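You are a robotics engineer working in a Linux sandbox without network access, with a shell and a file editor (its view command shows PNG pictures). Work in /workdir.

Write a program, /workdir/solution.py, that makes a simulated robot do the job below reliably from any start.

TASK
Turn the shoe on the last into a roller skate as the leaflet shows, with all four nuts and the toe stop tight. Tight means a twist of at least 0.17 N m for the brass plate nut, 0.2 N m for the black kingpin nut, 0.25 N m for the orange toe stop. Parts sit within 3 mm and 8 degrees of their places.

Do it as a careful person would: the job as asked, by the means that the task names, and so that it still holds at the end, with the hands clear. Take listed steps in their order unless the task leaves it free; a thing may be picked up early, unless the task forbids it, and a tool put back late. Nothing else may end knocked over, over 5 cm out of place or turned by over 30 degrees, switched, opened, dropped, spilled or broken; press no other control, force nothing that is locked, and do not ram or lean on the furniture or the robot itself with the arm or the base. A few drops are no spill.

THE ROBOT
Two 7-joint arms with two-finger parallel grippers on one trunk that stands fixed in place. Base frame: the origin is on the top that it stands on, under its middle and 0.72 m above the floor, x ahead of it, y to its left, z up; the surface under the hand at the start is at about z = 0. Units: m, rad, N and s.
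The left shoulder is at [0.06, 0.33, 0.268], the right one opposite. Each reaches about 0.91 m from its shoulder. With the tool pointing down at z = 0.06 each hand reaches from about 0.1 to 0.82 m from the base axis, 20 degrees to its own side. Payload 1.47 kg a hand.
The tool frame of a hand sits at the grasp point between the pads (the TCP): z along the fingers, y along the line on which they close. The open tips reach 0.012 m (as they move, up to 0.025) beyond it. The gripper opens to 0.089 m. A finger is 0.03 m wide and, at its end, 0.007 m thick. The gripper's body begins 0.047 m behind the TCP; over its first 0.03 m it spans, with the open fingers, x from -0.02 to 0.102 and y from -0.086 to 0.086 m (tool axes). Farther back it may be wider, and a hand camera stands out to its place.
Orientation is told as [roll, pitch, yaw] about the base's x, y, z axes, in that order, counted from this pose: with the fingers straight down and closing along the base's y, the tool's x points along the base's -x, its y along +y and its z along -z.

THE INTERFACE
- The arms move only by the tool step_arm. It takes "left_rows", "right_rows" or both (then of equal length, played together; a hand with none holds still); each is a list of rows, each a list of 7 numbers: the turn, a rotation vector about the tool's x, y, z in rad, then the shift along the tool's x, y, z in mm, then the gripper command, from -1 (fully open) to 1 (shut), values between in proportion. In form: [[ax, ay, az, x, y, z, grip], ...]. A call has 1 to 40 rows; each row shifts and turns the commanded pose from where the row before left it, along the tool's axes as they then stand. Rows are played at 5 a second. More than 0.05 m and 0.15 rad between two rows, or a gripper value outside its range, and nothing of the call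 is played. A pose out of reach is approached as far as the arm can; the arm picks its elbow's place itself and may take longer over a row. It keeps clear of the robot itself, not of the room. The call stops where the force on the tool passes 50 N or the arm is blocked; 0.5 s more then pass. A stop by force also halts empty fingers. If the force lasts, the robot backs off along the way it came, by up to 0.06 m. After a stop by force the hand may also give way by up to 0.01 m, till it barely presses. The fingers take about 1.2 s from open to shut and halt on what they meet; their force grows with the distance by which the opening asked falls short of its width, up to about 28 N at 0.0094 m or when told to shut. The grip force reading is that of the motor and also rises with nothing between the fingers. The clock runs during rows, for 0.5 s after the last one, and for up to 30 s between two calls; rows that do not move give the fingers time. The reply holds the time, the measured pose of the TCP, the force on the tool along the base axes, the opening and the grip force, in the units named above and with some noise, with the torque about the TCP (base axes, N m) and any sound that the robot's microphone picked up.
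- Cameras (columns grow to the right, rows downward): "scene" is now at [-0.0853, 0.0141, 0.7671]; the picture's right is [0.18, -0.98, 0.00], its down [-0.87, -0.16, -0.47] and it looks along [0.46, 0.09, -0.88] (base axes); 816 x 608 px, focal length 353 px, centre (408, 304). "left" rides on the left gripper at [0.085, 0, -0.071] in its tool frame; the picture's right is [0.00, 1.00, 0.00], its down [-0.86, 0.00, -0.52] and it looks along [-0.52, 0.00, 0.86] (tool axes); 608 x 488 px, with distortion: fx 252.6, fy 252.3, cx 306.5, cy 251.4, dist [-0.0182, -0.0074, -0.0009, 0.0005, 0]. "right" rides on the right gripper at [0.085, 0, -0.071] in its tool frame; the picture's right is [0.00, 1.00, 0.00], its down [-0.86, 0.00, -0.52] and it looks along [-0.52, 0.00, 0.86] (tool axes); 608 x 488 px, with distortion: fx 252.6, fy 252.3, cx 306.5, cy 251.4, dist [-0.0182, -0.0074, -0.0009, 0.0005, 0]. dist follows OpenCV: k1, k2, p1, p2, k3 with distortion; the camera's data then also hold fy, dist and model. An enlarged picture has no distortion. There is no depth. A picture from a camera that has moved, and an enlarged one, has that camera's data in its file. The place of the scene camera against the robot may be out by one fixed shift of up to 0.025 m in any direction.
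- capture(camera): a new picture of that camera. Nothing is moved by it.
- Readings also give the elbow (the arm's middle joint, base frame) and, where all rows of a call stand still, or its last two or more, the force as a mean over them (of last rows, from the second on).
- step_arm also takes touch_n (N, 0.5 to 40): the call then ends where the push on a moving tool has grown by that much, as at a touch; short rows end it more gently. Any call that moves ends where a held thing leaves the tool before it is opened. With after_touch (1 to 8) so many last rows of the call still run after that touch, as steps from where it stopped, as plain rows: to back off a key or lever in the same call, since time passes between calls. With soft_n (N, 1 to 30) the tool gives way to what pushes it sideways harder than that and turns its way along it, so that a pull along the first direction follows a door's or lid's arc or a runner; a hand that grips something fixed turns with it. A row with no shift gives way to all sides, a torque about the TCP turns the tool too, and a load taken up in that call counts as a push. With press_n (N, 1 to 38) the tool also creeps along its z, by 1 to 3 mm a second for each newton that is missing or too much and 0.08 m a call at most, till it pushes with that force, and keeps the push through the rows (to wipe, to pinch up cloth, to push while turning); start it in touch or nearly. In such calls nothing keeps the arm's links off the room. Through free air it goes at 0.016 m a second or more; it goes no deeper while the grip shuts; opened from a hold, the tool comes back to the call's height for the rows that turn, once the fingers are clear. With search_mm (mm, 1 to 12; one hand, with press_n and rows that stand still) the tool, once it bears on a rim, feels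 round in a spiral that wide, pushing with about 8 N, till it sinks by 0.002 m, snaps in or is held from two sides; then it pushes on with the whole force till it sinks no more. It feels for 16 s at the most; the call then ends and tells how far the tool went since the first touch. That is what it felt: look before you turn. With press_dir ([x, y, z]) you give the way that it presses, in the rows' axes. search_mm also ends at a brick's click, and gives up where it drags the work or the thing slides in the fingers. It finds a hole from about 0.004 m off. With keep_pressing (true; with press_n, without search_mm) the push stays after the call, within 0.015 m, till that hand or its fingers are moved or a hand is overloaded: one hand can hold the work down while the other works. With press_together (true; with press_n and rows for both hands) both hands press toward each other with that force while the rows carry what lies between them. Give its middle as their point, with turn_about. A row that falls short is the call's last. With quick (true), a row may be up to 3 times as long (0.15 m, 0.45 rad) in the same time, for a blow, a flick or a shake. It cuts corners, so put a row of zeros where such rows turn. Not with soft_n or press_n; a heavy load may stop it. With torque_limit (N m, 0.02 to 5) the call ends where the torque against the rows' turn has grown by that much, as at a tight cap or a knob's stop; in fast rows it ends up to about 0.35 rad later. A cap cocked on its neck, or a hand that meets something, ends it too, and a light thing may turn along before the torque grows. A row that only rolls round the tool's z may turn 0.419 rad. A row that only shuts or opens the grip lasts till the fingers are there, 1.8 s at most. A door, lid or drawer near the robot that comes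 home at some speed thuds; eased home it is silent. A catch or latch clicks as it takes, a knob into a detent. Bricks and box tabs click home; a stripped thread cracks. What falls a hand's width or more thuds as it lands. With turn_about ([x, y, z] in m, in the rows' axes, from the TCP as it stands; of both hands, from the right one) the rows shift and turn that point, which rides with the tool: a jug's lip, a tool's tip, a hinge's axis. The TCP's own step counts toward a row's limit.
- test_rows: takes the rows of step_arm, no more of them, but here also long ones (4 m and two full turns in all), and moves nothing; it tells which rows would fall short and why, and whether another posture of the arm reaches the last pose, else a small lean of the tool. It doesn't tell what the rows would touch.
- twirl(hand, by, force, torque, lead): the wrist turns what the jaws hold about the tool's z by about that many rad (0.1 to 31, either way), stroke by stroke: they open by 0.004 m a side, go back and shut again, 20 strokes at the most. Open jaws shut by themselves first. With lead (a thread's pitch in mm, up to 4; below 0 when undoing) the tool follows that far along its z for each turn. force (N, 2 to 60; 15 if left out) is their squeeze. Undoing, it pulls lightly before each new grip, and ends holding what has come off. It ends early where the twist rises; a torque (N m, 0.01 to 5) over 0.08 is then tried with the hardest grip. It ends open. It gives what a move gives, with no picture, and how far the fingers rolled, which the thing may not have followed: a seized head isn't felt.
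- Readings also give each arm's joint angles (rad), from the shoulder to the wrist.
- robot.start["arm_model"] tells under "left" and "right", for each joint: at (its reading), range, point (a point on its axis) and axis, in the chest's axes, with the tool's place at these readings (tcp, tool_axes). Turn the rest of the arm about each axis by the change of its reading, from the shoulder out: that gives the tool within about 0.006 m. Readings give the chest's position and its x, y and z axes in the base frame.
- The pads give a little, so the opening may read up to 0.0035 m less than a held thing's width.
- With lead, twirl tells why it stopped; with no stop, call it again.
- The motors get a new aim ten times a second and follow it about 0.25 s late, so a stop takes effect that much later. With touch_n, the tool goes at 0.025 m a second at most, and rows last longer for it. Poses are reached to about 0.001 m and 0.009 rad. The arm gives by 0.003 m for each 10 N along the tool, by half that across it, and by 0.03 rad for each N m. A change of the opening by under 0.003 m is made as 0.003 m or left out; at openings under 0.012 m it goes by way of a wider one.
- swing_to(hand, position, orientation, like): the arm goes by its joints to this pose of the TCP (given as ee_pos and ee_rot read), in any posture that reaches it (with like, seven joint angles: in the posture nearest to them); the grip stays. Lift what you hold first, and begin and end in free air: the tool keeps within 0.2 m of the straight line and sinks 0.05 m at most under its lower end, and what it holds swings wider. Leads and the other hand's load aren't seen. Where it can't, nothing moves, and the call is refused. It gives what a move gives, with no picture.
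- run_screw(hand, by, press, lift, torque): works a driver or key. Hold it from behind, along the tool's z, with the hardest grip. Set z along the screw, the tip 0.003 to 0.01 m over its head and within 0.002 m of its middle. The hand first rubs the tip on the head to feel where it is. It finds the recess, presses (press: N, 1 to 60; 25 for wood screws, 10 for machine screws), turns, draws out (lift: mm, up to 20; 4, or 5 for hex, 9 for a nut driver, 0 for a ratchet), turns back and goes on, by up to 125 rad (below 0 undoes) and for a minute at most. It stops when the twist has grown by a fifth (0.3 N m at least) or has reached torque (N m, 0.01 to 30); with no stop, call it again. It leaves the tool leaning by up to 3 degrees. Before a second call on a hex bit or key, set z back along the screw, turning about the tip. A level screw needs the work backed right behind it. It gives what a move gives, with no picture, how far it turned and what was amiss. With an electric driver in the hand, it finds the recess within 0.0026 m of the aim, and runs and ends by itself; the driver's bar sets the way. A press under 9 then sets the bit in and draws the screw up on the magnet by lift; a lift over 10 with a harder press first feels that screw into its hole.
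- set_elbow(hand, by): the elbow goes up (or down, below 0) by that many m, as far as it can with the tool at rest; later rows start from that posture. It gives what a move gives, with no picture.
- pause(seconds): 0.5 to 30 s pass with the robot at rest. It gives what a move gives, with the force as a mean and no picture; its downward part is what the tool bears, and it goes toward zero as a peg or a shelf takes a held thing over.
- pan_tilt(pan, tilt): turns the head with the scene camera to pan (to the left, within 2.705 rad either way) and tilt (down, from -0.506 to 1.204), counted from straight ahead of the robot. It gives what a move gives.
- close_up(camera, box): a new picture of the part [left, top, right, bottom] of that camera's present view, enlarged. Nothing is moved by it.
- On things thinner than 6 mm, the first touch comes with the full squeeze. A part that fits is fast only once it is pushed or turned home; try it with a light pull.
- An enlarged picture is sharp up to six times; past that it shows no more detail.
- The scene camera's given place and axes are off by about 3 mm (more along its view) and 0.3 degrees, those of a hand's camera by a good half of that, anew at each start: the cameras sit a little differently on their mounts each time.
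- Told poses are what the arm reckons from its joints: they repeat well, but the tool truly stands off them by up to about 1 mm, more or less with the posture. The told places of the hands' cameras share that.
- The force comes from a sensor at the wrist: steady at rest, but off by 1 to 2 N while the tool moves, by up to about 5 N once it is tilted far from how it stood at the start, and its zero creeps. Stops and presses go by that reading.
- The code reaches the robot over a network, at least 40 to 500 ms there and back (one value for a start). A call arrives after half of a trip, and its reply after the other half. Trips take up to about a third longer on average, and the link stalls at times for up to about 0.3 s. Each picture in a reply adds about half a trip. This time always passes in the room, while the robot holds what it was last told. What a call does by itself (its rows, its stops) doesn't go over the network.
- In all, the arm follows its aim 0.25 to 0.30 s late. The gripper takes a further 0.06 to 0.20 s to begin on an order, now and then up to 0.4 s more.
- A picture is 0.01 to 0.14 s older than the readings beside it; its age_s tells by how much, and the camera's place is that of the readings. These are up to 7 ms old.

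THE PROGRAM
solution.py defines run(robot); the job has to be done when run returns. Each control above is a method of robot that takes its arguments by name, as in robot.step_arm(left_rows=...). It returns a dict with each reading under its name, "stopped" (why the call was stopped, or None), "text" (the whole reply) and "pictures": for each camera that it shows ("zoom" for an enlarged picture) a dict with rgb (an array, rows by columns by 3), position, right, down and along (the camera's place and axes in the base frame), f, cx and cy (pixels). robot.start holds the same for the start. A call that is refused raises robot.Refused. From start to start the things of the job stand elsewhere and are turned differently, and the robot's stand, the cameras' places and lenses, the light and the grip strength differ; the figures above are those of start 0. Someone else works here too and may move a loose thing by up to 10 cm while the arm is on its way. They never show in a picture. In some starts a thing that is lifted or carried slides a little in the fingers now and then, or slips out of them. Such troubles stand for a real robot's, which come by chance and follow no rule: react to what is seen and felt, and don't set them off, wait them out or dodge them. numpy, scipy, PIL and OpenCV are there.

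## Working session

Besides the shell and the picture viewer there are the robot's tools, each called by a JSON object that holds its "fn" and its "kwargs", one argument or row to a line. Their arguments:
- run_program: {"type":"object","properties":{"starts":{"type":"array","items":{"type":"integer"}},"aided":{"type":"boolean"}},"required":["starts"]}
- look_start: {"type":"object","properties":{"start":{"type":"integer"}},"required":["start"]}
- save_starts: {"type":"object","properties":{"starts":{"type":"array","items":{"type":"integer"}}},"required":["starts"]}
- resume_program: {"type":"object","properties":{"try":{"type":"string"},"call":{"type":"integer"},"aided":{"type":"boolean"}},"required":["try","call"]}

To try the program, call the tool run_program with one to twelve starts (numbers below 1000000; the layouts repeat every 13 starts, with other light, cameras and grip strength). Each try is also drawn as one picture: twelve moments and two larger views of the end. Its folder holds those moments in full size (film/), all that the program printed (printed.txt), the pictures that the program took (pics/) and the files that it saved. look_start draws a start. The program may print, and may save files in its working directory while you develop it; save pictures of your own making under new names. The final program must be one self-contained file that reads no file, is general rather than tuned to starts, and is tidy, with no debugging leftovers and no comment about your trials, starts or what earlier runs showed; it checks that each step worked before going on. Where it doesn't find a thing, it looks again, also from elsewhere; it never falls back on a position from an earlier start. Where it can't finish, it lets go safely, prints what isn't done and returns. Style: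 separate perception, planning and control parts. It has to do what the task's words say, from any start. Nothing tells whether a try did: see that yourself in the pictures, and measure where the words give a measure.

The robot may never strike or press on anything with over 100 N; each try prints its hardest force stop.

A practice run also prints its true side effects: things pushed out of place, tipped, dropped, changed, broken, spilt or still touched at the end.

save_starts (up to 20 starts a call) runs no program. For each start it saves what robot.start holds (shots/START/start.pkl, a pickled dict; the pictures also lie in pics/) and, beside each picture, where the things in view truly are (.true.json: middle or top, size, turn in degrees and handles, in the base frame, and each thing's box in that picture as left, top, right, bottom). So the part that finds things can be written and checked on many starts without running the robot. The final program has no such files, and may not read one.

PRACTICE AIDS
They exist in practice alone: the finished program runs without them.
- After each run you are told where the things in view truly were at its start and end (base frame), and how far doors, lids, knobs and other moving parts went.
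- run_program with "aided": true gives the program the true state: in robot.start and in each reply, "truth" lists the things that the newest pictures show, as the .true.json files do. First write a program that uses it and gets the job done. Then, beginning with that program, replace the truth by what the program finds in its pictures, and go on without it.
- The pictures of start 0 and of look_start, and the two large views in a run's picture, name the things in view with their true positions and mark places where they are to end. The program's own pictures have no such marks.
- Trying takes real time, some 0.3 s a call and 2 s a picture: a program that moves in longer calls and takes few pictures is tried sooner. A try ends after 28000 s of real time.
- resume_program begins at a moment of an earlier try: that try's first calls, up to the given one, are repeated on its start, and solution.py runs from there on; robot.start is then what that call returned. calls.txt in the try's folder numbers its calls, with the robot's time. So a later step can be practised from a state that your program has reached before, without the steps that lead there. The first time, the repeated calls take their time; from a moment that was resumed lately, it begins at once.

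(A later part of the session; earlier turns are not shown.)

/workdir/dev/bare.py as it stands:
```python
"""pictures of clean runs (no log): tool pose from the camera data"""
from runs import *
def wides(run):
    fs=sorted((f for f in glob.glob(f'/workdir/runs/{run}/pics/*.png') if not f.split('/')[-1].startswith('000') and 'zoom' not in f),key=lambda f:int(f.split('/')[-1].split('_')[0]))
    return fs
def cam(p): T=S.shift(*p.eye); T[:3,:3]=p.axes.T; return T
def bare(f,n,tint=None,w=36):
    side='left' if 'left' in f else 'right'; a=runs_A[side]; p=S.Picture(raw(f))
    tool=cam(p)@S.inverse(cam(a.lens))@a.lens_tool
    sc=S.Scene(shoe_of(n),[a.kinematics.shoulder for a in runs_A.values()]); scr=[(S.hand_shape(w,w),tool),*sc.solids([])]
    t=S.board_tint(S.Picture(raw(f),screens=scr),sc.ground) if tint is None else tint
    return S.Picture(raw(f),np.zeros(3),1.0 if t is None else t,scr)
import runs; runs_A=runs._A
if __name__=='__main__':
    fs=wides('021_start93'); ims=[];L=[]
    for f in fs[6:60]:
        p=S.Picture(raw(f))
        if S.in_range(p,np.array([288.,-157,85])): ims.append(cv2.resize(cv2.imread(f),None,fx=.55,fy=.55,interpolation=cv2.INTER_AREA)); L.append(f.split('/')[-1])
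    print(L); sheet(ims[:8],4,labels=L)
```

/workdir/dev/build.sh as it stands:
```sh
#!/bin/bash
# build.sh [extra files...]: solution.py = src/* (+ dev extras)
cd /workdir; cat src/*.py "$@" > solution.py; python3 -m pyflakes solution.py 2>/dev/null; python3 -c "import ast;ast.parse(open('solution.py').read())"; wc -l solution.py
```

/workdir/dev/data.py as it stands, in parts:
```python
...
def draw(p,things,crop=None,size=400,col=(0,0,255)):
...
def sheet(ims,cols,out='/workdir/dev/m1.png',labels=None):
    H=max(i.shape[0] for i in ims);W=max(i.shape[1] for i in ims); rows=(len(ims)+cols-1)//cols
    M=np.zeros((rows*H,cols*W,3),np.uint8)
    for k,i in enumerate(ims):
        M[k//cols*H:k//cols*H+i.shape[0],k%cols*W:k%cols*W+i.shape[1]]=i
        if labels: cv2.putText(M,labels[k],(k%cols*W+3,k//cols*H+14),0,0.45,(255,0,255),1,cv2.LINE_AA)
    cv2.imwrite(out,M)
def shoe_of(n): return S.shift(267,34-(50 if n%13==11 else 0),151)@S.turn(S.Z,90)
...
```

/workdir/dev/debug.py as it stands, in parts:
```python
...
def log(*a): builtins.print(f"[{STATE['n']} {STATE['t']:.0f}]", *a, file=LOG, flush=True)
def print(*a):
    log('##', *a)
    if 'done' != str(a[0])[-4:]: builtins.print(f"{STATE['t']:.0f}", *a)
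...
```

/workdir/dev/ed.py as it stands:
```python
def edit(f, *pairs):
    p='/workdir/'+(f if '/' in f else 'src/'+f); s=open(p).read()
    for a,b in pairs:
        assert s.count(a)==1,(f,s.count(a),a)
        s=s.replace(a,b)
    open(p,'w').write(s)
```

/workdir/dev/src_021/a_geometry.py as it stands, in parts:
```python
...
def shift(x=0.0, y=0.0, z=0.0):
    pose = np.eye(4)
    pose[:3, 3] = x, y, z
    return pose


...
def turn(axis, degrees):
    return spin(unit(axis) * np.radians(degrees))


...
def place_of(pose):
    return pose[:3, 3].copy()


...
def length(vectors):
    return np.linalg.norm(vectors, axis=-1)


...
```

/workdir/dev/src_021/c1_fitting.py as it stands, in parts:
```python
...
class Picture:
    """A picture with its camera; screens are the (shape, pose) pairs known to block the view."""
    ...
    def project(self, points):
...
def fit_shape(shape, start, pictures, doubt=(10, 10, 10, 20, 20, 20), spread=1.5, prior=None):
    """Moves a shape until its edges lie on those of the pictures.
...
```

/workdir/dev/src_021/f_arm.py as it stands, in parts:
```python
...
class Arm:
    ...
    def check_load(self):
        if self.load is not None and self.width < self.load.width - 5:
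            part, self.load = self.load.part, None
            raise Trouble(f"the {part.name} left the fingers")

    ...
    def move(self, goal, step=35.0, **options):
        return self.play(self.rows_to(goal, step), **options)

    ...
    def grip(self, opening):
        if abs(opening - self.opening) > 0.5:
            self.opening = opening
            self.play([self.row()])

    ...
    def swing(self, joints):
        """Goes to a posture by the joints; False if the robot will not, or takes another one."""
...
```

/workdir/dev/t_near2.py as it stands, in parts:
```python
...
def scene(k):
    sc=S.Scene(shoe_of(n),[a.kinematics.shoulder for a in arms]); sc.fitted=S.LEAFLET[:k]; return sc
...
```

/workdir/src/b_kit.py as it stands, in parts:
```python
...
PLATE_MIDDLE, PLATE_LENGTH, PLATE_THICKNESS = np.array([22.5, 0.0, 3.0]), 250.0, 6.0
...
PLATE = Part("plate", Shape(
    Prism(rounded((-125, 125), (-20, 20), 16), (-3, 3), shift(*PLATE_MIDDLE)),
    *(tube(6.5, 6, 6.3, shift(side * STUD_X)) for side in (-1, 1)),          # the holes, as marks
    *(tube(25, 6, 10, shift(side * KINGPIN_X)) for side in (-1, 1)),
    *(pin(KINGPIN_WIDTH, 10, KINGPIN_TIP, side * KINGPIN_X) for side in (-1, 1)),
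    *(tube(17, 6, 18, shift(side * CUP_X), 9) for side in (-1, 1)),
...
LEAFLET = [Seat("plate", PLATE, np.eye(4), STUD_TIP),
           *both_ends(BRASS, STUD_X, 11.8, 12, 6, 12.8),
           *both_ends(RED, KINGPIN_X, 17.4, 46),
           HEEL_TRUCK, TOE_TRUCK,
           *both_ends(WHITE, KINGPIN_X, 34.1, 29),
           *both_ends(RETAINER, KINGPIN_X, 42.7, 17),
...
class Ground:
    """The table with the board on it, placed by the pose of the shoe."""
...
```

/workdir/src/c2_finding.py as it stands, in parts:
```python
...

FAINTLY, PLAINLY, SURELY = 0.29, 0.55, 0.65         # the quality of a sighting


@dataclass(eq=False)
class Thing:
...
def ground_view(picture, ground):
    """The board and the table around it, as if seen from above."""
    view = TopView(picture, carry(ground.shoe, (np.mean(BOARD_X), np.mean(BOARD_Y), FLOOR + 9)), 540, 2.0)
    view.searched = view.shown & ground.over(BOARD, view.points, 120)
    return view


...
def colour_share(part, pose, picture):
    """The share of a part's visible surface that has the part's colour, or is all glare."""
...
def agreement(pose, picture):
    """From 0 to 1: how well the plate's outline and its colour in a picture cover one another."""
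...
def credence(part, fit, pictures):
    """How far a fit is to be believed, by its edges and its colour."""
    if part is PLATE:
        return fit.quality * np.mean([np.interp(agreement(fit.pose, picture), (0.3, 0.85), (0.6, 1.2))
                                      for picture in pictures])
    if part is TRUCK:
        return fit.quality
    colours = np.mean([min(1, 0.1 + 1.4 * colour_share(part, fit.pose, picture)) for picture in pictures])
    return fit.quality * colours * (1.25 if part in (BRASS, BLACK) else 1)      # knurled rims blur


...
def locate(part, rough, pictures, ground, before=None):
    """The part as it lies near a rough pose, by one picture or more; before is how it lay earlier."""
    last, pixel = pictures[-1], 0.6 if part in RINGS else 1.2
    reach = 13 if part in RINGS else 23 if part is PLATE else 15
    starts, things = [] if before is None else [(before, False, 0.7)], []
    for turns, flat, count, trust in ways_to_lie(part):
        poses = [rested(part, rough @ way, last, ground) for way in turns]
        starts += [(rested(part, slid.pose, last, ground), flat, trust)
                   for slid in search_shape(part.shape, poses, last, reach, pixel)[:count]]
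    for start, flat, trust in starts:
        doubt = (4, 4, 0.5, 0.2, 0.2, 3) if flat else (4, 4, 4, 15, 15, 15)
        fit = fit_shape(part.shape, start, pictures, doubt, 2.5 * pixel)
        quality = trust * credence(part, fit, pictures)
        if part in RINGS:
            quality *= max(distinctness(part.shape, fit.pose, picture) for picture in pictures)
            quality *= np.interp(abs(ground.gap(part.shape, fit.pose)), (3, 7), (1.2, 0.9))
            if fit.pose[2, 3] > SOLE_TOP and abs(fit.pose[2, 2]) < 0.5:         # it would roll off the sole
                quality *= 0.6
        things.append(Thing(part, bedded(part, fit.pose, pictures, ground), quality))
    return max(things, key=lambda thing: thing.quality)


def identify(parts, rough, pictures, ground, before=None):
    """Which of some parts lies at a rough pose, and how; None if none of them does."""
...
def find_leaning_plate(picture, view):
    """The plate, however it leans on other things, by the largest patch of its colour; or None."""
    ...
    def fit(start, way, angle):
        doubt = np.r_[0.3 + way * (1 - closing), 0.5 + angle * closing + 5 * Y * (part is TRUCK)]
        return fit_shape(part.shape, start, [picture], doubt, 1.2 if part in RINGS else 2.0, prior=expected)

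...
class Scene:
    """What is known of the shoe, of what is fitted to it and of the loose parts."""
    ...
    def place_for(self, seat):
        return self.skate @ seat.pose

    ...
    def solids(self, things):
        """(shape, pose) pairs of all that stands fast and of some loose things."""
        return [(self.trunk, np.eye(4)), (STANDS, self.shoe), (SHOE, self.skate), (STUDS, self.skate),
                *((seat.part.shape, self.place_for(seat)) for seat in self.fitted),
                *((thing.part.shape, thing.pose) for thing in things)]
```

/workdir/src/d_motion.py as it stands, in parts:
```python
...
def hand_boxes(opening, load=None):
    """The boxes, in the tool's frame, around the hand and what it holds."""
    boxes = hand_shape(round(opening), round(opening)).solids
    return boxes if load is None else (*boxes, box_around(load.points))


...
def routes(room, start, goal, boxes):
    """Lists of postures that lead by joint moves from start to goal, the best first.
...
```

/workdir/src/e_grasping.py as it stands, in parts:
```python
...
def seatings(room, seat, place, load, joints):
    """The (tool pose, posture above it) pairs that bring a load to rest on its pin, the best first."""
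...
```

```bash
cd /workdir; cat src/c1_fitting.py
```

```text
# =================================================================================================
# Perception: pictures, and fitting shapes to their edges
# =================================================================================================

def sample(image, pixels):
    """The image's values at an array (rows, columns, 2) of places between its pixels."""
    return cv2.remap(image, pixels.astype(np.float32), None, cv2.INTER_LINEAR, borderMode=cv2.BORDER_REPLICATE)


def edge_tensor(rgb, blur):
    """Per pixel, two numbers whose product with (cos 2a, sin 2a) is the squared contrast across a."""
    smooth = cv2.GaussianBlur(rgb, (0, 0), blur)
    dx, dy = (cv2.Sobel(smooth, cv2.CV_32F, *order, scale=(1 + blur) / 8) for order in ((1, 0), (0, 1)))
    return np.dstack([(dx * dx - dy * dy).sum(2), 2 * (dx * dy).sum(2)])


def doubled(tangents):
    """(cos 2a, sin 2a) for the directions a across some tangents in a plane."""
    x, y = unit(tangents).T
    return np.stack([y * y - x * x, -2 * x * y], -1)


def certainty(squared_contrast):
    """From 0 for no edge to 1 for a clear one."""
    contrast = np.sqrt(np.maximum(squared_contrast, 0))
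    return contrast ** 1.5 / (contrast ** 1.5 + 30)


class Picture:
    """A picture with its camera; screens are the (shape, pose) pairs known to block the view."""

    def __init__(self, data, camera_error=np.zeros(3), tint=1.0, screens=()):
        self.rgb, self.tint = np.float32(np.asarray(data["rgb"]) * tint), tint
        self.eye = 1000 * np.array(data["position"]) + camera_error
        self.axes = np.array([data["right"], data["down"], data["along"]])
        self.focal = np.array([data["f"], data.get("fy") or data["f"]])
        self.centre = np.array([data["cx"], data["cy"]])
        self.size = np.array(self.rgb.shape[1::-1])
        self.distortion = np.zeros(5) if data.get("dist") is None else np.array(data["dist"])
        self.screens = list(screens)

    @cached_property
    def tensor(self):
        return edge_tensor(self.rgb, np.clip(self.focal[0] / 800, 0.7, 1.5))

    def project(self, points):
        x, y, z = np.moveaxis((points - self.eye) @ self.axes.T, -1, 0)
        x, y = (np.clip(value / np.maximum(z, 1e-3), -1.8, 1.8) for value in (x, y))
        k1, k2, p1, p2, k3 = self.distortion
        r = x * x + y * y
        gain = 1 + r * (k1 + r * (k2 + r * k3))
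        bent = x * gain + 2 * p1 * x * y + p2 * (r + 2 * x * x), y * gain + 2 * p2 * x * y + p1 * (r + 2 * y * y)
        return self.centre - 0.5 + self.focal * np.stack(bent, -1)

    def frames(self, points, margin=2.0):
        pixels = self.project(points)
        return ((pixels > margin) & (pixels < self.size - 1 - margin)).all(-1)

    def shows(self, points):
        return self.frames(points) & ~screened(points, self.eye, self.screens)

    def colours(self, points):
        return sample(self.rgb, self.project(points)[None])[0]

    def onto_level(self, points, height):
        """Where the lines of sight through some points meet a level plane."""
        offsets = points - self.eye
        return self.eye + offsets * (height - self.eye[2]) / offsets[..., 2:]

    def edges_of(self, shape, pose):
        """Points and tangents of the edges that the picture shows of a shape at a pose."""
        back = inverse(pose)
        points, tangents = shape.edges(carry(back, self.eye), [(other, back @ at) for other, at in self.screens])
        squareness = length(np.cross(tangents, unit(points - carry(back, self.eye))))
        shown = self.frames(carry(pose, points)) & (np.diff(np.cumsum(squareness) // 1, prepend=0) > 0)
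        return points[shown], tangents[shown]

    def edge_offsets(self, points, tangents, spread):
        """For each edge point: the direction across it, how far off the picture's edge lies that
        way, and how sure that is."""
        across = unit(np.cross(tangents, points - self.eye))
        pixels = self.project(points)
        steps = np.linspace(-3, 3, 31) * spread
        stride = self.project(points + across) - pixels
        tensor = sample(self.tensor, pixels[:, None] + steps[:, None] * stride[:, None])
        contrast = np.einsum("ijk,ik->ij", tensor, doubled(self.project(points + tangents) - pixels))
        before, middle, after = contrast[:, :-2], contrast[:, 1:-1], contrast[:, 2:]
        peaks = (middle > before) & (middle >= after)
        offsets = steps[1:-1] + 0.1 * spread * (after - before) / np.where(peaks, 2 * middle - before - after, np.inf)
        weights = peaks * certainty(middle) * np.exp(-0.5 * (offsets / spread) ** 2)
        return across, (weights * offsets).sum(1) / (weights.sum(1) + 1e-9), weights.max(1)


@dataclass
class Fit:
    pose: np.ndarray
    quality: float          # the share of the expected edges that were seen


def fit_shape(shape, start, pictures, doubt=(10, 10, 10, 20, 20, 20), spread=1.5, prior=None):
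    """Moves a shape until its edges lie on those of the pictures.

    doubt tells how far the prior pose may be out, along (mm) and about (degrees) its own axes;
    spread tells how far the start's edges may be off (mm).
    """
    prior = start if prior is None else prior
    firmness = np.diag(1 / np.r_[doubt[:3], np.radians(doubt[3:])] ** 2)
    grain = [max(0.3, 0.7 * length(place_of(start) - picture.eye) / picture.focal[0]) for picture in pictures]
    pose, sureness = start, []
    for stage, share in enumerate(np.geomspace(1, 0.15, 12)):
        if stage % 4 == 0:
            edges = [picture.edges_of(shape, pose) for picture in pictures]
        away = inverse(prior) @ pose
        matrix, pull, sureness = firmness.copy(), -firmness @ np.r_[away[:3, 3], rotation_vector(away)], []
        for picture, (points, tangents), finest in zip(pictures, edges, grain):
            if len(points):
                width = max(share * spread, finest)
                points = carry(pose, points)
                across, offsets, sure = picture.edge_offsets(points, tangents @ pose[:3, :3].T, width)
                rows = np.hstack([across @ prior[:3, :3], np.cross(points - pose[:3, 3], across) @ prior[:3, :3]])
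                weights = 0.25 * sure / width ** 2
                matrix += rows.T @ (rows * weights[:, None])
                pull += rows.T @ (weights * offsets)
                sureness.extend(sure)
        step = np.linalg.solve(matrix, pull)
        pose = prior @ moved_to(spin(step[3:]) @ away, away[:3, 3] + step[:3])
    return Fit(pose, sum(sureness) / max(len(sureness), 20))


class TopView:
    """A picture redrawn as if all that it shows lay in one level plane."""

    def __init__(self, picture, middle, reach, pixel):
        self.pixel, count = pixel, int(reach / pixel)
        ticks = pixel * np.arange(-count, count + 1)
        self.points = middle + np.stack(np.meshgrid(ticks, ticks, [0.0]), -1)[:, :, 0]
        coarseness = pixel * picture.focal[0] / length(middle - picture.eye)
        source = cv2.GaussianBlur(picture.rgb, (0, 0), max(0.3, 0.4 * coarseness))
        self.rgb = sample(source, picture.project(self.points))
        self.shown = picture.frames(self.points)
        self.searched = self.shown

    def cells(self, points):
        """The (column, row) under each point."""
        return np.rint((points - self.points[0, 0])[..., :2] / self.pixel).astype(int)


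def search_shape(shape, poses, picture, reach, pixel):
    """Slides each of some poses sideways to where the picture's edges suit it; the best first."""
    middle = np.mean([place_of(pose) for pose in poses], axis=0)
    outlines = []
    for pose in poses:
        points, tangents = shape.edges(carry(inverse(pose), picture.eye))
        near, far = (picture.onto_level(carry(pose, p), middle[2]) for p in (points, points + tangents))
        outlines.append((near, np.argmax(doubled((far - near)[:, :2]) @ EDGE_WAYS.T, 1)))
    extent = max(np.abs(near - middle).max() for near, _ in outlines)
    view = TopView(picture, middle, reach + extent + 3 * pixel, pixel)
    tensor = edge_tensor(view.rgb, 0.7) * view.shown[..., None]
    layers = [cv2.GaussianBlur(cv2.dilate(certainty(tensor @ way), np.ones((2, 2))), (0, 0), 0.8) for way in EDGE_WAYS]
    count, fits = int(reach / pixel), []
    for pose, (near, ways) in zip(poses, outlines):
        total = sum(layers[way][row - count:row + count + 1, column - count:column + count + 1]
                    for (column, row), way in zip(view.cells(near), ways))
        row, column = np.unravel_index(total.argmax(), total.shape)
        fits.append(Fit(shift(pixel * (column - count), pixel * (row - count)) @ pose, total.max() / len(near)))
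    return sorted(fits, key=lambda fit: -fit.quality)


EDGE_WAYS = np.array([(np.cos(a), np.sin(a)) for a in np.arange(8) * np.pi / 4], np.float32)
```

```bash
cd /workdir/dev; export OMP_NUM_THREADS=1; cat > t_l2.py <<'EOF'
from bare import *
R='/workdir/runs/023_start93/pics/'
fs=sorted((f for f in glob.glob(R+'*.png')),key=lambda f:int(f.split('/')[-1].split('_')[0]))
names=[f.split('/')[-1] for f in fs]
g=S.Ground(shoe_of(93)); sc=S.Scene(shoe_of(93),[a.kinematics.shoulder for a in runs_A.values()])
def near(c): return [n for n in names if c-6<=int(n.split('_')[0])<=c+6]
print(near(514),near(577))
w=bare(R+'514_right.png' if 0 else R+[n for n in names if 'right' in n and int(n.split('_')[0])<=512][-1],93)
th=S.find_leaning_plate(w,S.ground_view(w,g)); print(th and (th.place,th.quality))
EOF
python3 t_l2.py; sed -n 505,520p ../runs/023_start93/calls.txt
```

```text
['508_right.png', '509_zoom.png', '510_zoom.png', '511_zoom.png', '512_zoom.png', '514_right.png', '515_zoom.png', '516_zoom.png', '517_zoom.png', '518_zoom.png', '519_zoom.png', '520_zoom.png'] ['571_zoom.png', '572_zoom.png', '573_zoom.png', '575_zoom.png', '576_zoom.png', '577_zoom.png', '578_zoom.png', '580_right.png', '581_zoom.png', '583_right.png']
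None
505 626.5 s close_up
506 627.2 s close_up
507 627.7 s close_up
508 628.4 s close_up
509 635.5 s swing_to
510 635.6 s capture
511 637.0 s close_up
512 637.4 s close_up
513 637.9 s close_up
514 638.4 s close_up
515 643.3 s step_arm
516 645.7 s swing_to
517 645.8 s close_up
518 654.2 s swing_to
519 654.3 s close_up
520 659.6 s swing_to
```

```bash
cd /workdir/dev; export OMP_NUM_THREADS=1; cat > t_l2.py <<'EOF'
from bare import *
R='/workdir/runs/023_start93/pics/'
fs=sorted((f for f in glob.glob(R+'*.png')),key=lambda f:int(f.split('/')[-1].split('_')[0]))
for f in fs:
    p=S.Picture(raw(f))
    if 'zoom' in f and p.focal[0]<400 and S.length(p.project(np.array([266,-185,86.]))-p.size/2)<120: print(f[-13:],p.eye,p.focal[0])
EOF
python3 t_l2.py | tail -8; ls ../runs/023_start93/pics | sort -n | tail -4
```

```text
/285_zoom.png [ 335.9 -144.5  280.6] 228.4
/533_zoom.png [259.6 -43.2 361.6] 266.0
/561_zoom.png [ 216.  -169.   296.4] 239.8
/564_zoom.png [ 422.5 -159.4  251.9] 304.4
/566_zoom.png [266.1 119.4 348.3] 216.4
/613_zoom.png [ 230.2 -132.2  351.7] 266.6
/627_zoom.png [ 257.  -133.3  296.3] 223.4
/629_zoom.png [ 418.5 -164.1  255. ] 300.2
627_zoom.json
627_zoom.png
629_zoom.json
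629_zoom.png
```

```bash
cd /workdir/dev; export OMP_NUM_THREADS=1; cat > t_l2.py <<'EOF'
from bare import *
R='/workdir/runs/023_start93/pics/'
g=S.Ground(shoe_of(93)); sc=S.Scene(shoe_of(93),[a.kinematics.shoulder for a in runs_A.values()])
a=runs_A['right']
def zoom(name,w,tint):
    p=S.Picture(raw(R+name)); return p
w=bare(R+'557_right.png',93); th=S.find_leaning_plate(w,S.ground_view(w,g)); print(th and (th.place,th.quality), w.tint)
ps=[S.Picture(raw(R+n),np.array([0,0,0.]),w.tint,sc.solids([])) for n in ('561_zoom.png','564_zoom.png','627_zoom.png','629_zoom.png')]
ims=[]
for p in ps:
    f=S.fit_shape(S.PLATE.shape,th.pose,[p],(4,4,4,15,15,15),3)
    print(S.place_of(f.pose),f.quality,S.agreement(f.pose,p),S.colour_share(S.PLATE,f.pose,p)); ims.append(draw(p,[(S.PLATE.shape,f.pose)],1.0,480))
f=S.fit_shape(S.PLATE.shape,th.pose,ps[:2],(4,4,4,15,15,15),3); print(S.place_of(f.pose),f.quality,S.credence(S.PLATE,f,ps[:2]))
sheet(ims[:2],2)
EOF
python3 t_l2.py | tail -8
```

```text
(array([ 270.5, -153.7,  120.6]), np.float64(0.899132030292096)) [0.9 0.9 0.9]
[ 271.1 -152.8  119.4] 0.7619871127556955 0.751513155185902 0.7516778523489933
[ 271.7 -153.5  123. ] 0.46765921589089793 0.38684066488059227 0.4068965517241379
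[ 270.2 -152.7  118.6] 0.6463676592564286 0.7971014492753623 0.7971014492753623
[ 273.5 -153.9  124.5] 0.5527692325395402 0.18806522334886272 0.19662921348314608
[ 270. -154.  121.] 0.5559162650221519 0.4633038237301765
```

View /workdir/dev/m1.png

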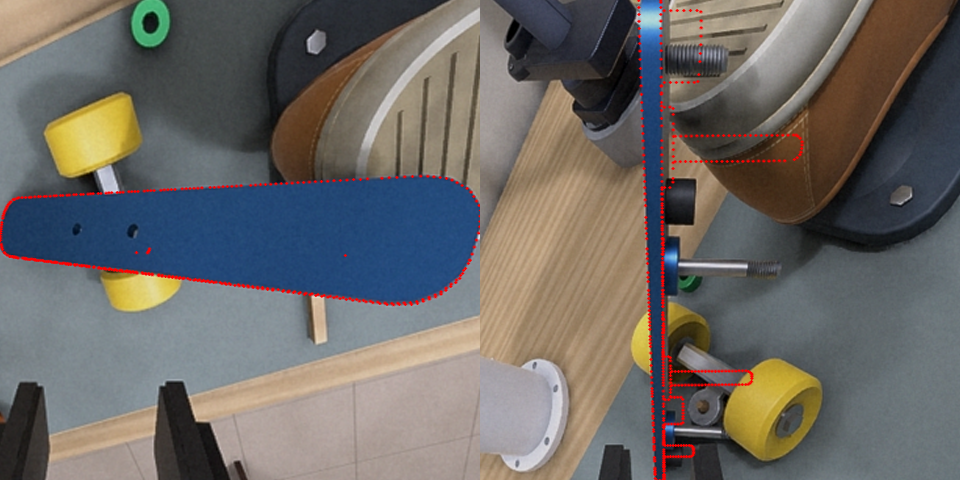

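```bash
cd /workdir/dev; export OMP_NUM_THREADS=1; cat > e1.py <<'EOF'
from ed import edit
edit('c2_finding.py',
('''        return fit.quality * np.mean([np.interp(agreement(fit.pose, picture), (0.3, 0.85), (0.6, 1.2))
                                      for picture in pictures])
''','''        best = max(agreement(fit.pose, picture) for picture in pictures)
        return fit.quality * np.interp(best, (0.3, 0.85), (0.6, 1.2))
'''),
('''    starts, things = [] if before is None else [(before, False, 0.7)], []
''','''    starts, things = [] if before is None else [(before, False, 0.7)], []
    if part is PLATE and before is not None:
        starts = [(before @ way, False, 0.85) for way in (np.eye(4), END_FOR_END)]
'''),
('''FAINTLY, PLAINLY, SURELY = 0.29, 0.55, 0.65         # the quality of a sighting
''','''FAINTLY, PLAINLY, SURELY = 0.29, 0.55, 0.65         # the quality of a sighting
END_FOR_END = shift(*PLATE_MIDDLE) @ turn(Z, 180) @ shift(*-PLATE_MIDDLE)       # the plate looks much the same
'''))
EOF
python3 e1.py; ../dev/build.sh; cat >> t_l2.py <<'EOF'
for pp in (ps[:1],ps[:2],ps[2:3],ps[2:]):
  for b in (th.pose,th.pose@S.END_FOR_END):
    t=S.identify([S.PLATE],S.Thing(S.PLATE,b).rough,pp,g,b); print(len(pp),t and (t.place,round(t.quality,2)),[round(S.fit_shape(S.PLATE.shape,b,pp,(4,4,4,15,15,15),3).quality,2)])
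EOF
python3 t_l2.py | tail -8; cat ../src/b_kit.py | sed -n 1,110p
```

```text
2221 solution.py
1 (array([ 266. , -185.7,   89.1]), np.float64(0.73)) [np.float64(0.76)]
1 (array([ 266. , -185.7,   89.1]), np.float64(0.73)) [np.float64(0.8)]
2 (array([ 265.6, -185.9,   89.2]), np.float64(0.61)) [np.float64(0.56)]
2 (array([ 265.6, -185.9,   89.2]), np.float64(0.61)) [np.float64(0.63)]
1 (array([ 265.3, -185.6,   88.3]), np.float64(0.65)) [np.float64(0.65)]
1 (array([ 265.3, -185.6,   88.3]), np.float64(0.65)) [np.float64(0.69)]
2 (array([ 265.1, -185.8,   88.8]), np.float64(0.61)) [np.float64(0.5)]
2 (array([ 265.1, -185.8,   88.8]), np.float64(0.61)) [np.float64(0.63)]


# =================================================================================================
# The kit: the shapes of the parts, of the shoe on its board and of the hand
# =================================================================================================

@dataclass(frozen=True, eq=False)
class Part:
    name: str
    shape: Shape
    width: float            # where the jaws take it
    colour: tuple           # the ranges of its hue, saturation and value
    bite: float             # how far the fingertips reach past the place where it is taken
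    count: int = 2
    twist: float = 0.0      # N m that count as tight

    @cached_property
    def size(self):
        return length(self.shape.skin).max()

    @cached_property
    def boxes(self):
        return [box_around(solid.skin(3)) for solid in self.shape.solids]


def box_around(points):
    return Box(*zip(points.min(0), points.max(0)))


def tube(diameter, low, high, frame=np.eye(4), hole=0.0):
    return Lathe([(diameter / 2, low), (diameter / 2, high)], frame, hole / 2)


def pin(diameter, low, high, x):
    radius = diameter / 2
    return Lathe([(radius, low), (radius, high - 2), (radius - 1.2, high)], shift(x))


def ring(name, diameter, height, hole, colour, bite, **more):
    shape = Shape(tube(diameter, -height / 2, height / 2, hole=hole), step=1.5)
    return Part(name, shape, diameter, colour, bite, **more)


def colour(hue=(-40, 320), saturation=(0, 1), value=(45, 999)):
    return hue, saturation, value


def rounded(x, y, radius):
    """The corners of a rectangle with rounded ends."""
    middles = [(x[1] - radius, y[1] - radius), (x[0] + radius, y[1] - radius),
               (x[0] + radius, y[0] + radius), (x[1] - radius, y[0] + radius)]
    return [np.add(middle, radius * turn(Z, 90 * quarter + angle)[:2, 0])
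            for quarter, middle in enumerate(middles) for angle in np.linspace(0, 90, 5)]


# The shoe's frame lies on the sole, midway between its studs, with x towards the toe.  It is the
# frame of the seated plate, too.
STUD_X, KINGPIN_X, CUP_X, TOE_X = 21.0, 58.0, 86.0, 129.0
PLATE_MIDDLE, PLATE_LENGTH, PLATE_THICKNESS = np.array([22.5, 0.0, 3.0]), 250.0, 6.0
STUD_TIP, KINGPIN_TIP, TOE_TIP, KINGPIN_WIDTH = 18.0, 57.0, 27.0, 8.0
TABLE_TOP, BOARD_TOP, SOLE_TOP = 0.0, 11.0, 151.0       # in the robot's frame
BOARD_X, BOARD_Y = (-402.0, 434.0), (-199.0, 99.0)

PLATE = Part("plate", Shape(
    Prism(rounded((-125, 125), (-20, 20), 16), (-3, 3), shift(*PLATE_MIDDLE)),
    *(tube(6.5, 6, 6.3, shift(side * STUD_X)) for side in (-1, 1)),          # the holes, as marks
    *(tube(25, 6, 10, shift(side * KINGPIN_X)) for side in (-1, 1)),
    *(pin(KINGPIN_WIDTH, 10, KINGPIN_TIP, side * KINGPIN_X) for side in (-1, 1)),
    *(tube(17, 6, 18, shift(side * CUP_X), 9) for side in (-1, 1)),
    pin(8, 6, TOE_TIP, TOE_X)), width=40, colour=colour((195, 230), (0.38, 1)), bite=2, count=1)

# A truck's frame lies in the middle of its axle (y), with x towards the eye for the kingpin.
# On the ground it rolls until the eye droops onto it, but may stay at any other angle.
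EYE_X, PIVOT_X, WHEEL_Y, WHEEL_WIDTH, TRUCK_DROOP = 24.5, -3.5, 47.0, 29.0, 23.0
WHEEL = [(23, -15), (25.9, -12.1), (26.9, -9), (26.9, 9), (25.9, 12.1), (23, 15)]
TRUCK = Part("truck", Shape(
    *(Lathe(WHEEL, shift(y=side * WHEEL_Y) @ turn(X, 90)) for side in (-1, 1)),
    Prism([(7, -6), (7, 4), (4.5, 7), (-4.5, 7), (-7, 4), (-7, -6)], (-30, 30), turn(X, 90)),
    Prism([(-11, -13.5), (11, -13.5), (30, -6), (-30, -6)], (-7, 7), turn(Z, 90) @ turn(X, 90)),
    tube(7, -26, -13.5, shift(PIVOT_X)),
    tube(25, -11.5, -7.3, shift(EYE_X), 9.2)), width=14, colour=colour((40, 75), (0.42, 1)), bite=2.5)

BRASS = ring("brass nut", 20.7, 12, 6.5, colour((37, 80), (0.16, 1)), 3.5, twist=0.17)
RED = ring("red cushion", 23.8, 12, 9.6, colour((-20, 12), (0.35, 1)), 3)
WHITE = ring("white cushion", 21.8, 12, 9.4, colour(saturation=(0, 0.22), value=(110, 999)), 3)
RETAINER = ring("retainer", 25.6, 5, 9.8, colour(saturation=(0, 0.18), value=(72, 999)), 3.2)
BLACK = ring("black nut", 24.7, 12.6, 8.5, colour(saturation=(0, 0.45), value=(0, 88)), 3.3, twist=0.2)
GREEN = ring("green spacer", 21.6, 10, 9.8, colour((115, 170), (0.28, 1)), 2.5, count=1)
TOE_STOP = Part("toe stop", Shape(tube(25.7, -16, -2.5, hole=8.5), Lathe([(20, -2.5), (21, 11), (17, 14), (8, 16)])),
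                width=41.5, colour=colour((12, 40), (0.47, 1)), bite=5, count=1, twist=0.25)
RINGS = (BRASS, RED, WHITE, RETAINER, BLACK, GREEN)
LARGE = (PLATE, TRUCK, TOE_STOP)
ROUND = (TOE_STOP, *RINGS)
PITCH = 1.0                                              # of the threads


@dataclass(frozen=True, eq=False)
class Seat:
    name: str
    part: Part
    pose: np.ndarray        # in the plate's frame
    entry: float            # how far above the seat the part meets the tip of its pin
    landing: float = 0.0    # how far above the seat a nut comes to rest on its thread
    tips: float = 0.0       # the height of the fingertips that screw it down


def both_ends(part, x, z, *more):
    return [Seat(f"{part.name} at the {end}", part, turn(Z, yaw) @ shift(-x, 0, z), *more)
            for end, yaw in (("heel", 0), ("toe", 180))]
```

```bash
cd /workdir; cat > dev/x_drop4.py <<'EOF'


# DEV ONLY: the plate alone, dropped once somewhere on its way
del LEAFLET[1:]
STATE['limit'] = 620
DROP = dict(done=False)
_bring_over = bring_over
def bring_over(bench, seat):
    arm, room = bench.arm, bench.room()
    rng = np.random.default_rng(int(abs(np.sum(bench.robot.start['pictures']['scene']['rgb'], dtype=np.int64)) % 100000))
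    first = next(seatings(room, seat, bench.scene.place_for(seat), arm.load, arm.joints), None)
    if first is not None and not DROP['done']:
        route = next(routes(room, arm.joints, first[1], hand_boxes(arm.width, arm.load)), None)
        if route is not None:
            DROP['done'] = True
            u = rng.uniform(max(0.5, len(route) - 1.3), len(route) - 0.1); k = int(u)
            for via in route[:k]: arm.swing(via)
            if k < len(route): arm.swing(arm.joints + (u - k) * (route[k] - arm.joints))
            arm.move(shift(0, rng.uniform(-60, 30)) @ arm.aim @ turn(Y, rng.uniform(-18, 18)))
            load, arm.load = arm.load, None
            log('## FORCED DROP', seat.name, round(u, 2), len(route), place_of(arm.tool @ load.pose))
            arm.grip(load.width + 14); arm.grip(0); arm.load = load
            arm.check_load(); log('## (it stayed)')
    return _bring_over(bench, seat)
EOF
dev/build.sh dev/debug.py dev/x_drop4.py
```

```text
2308 solution.py
```

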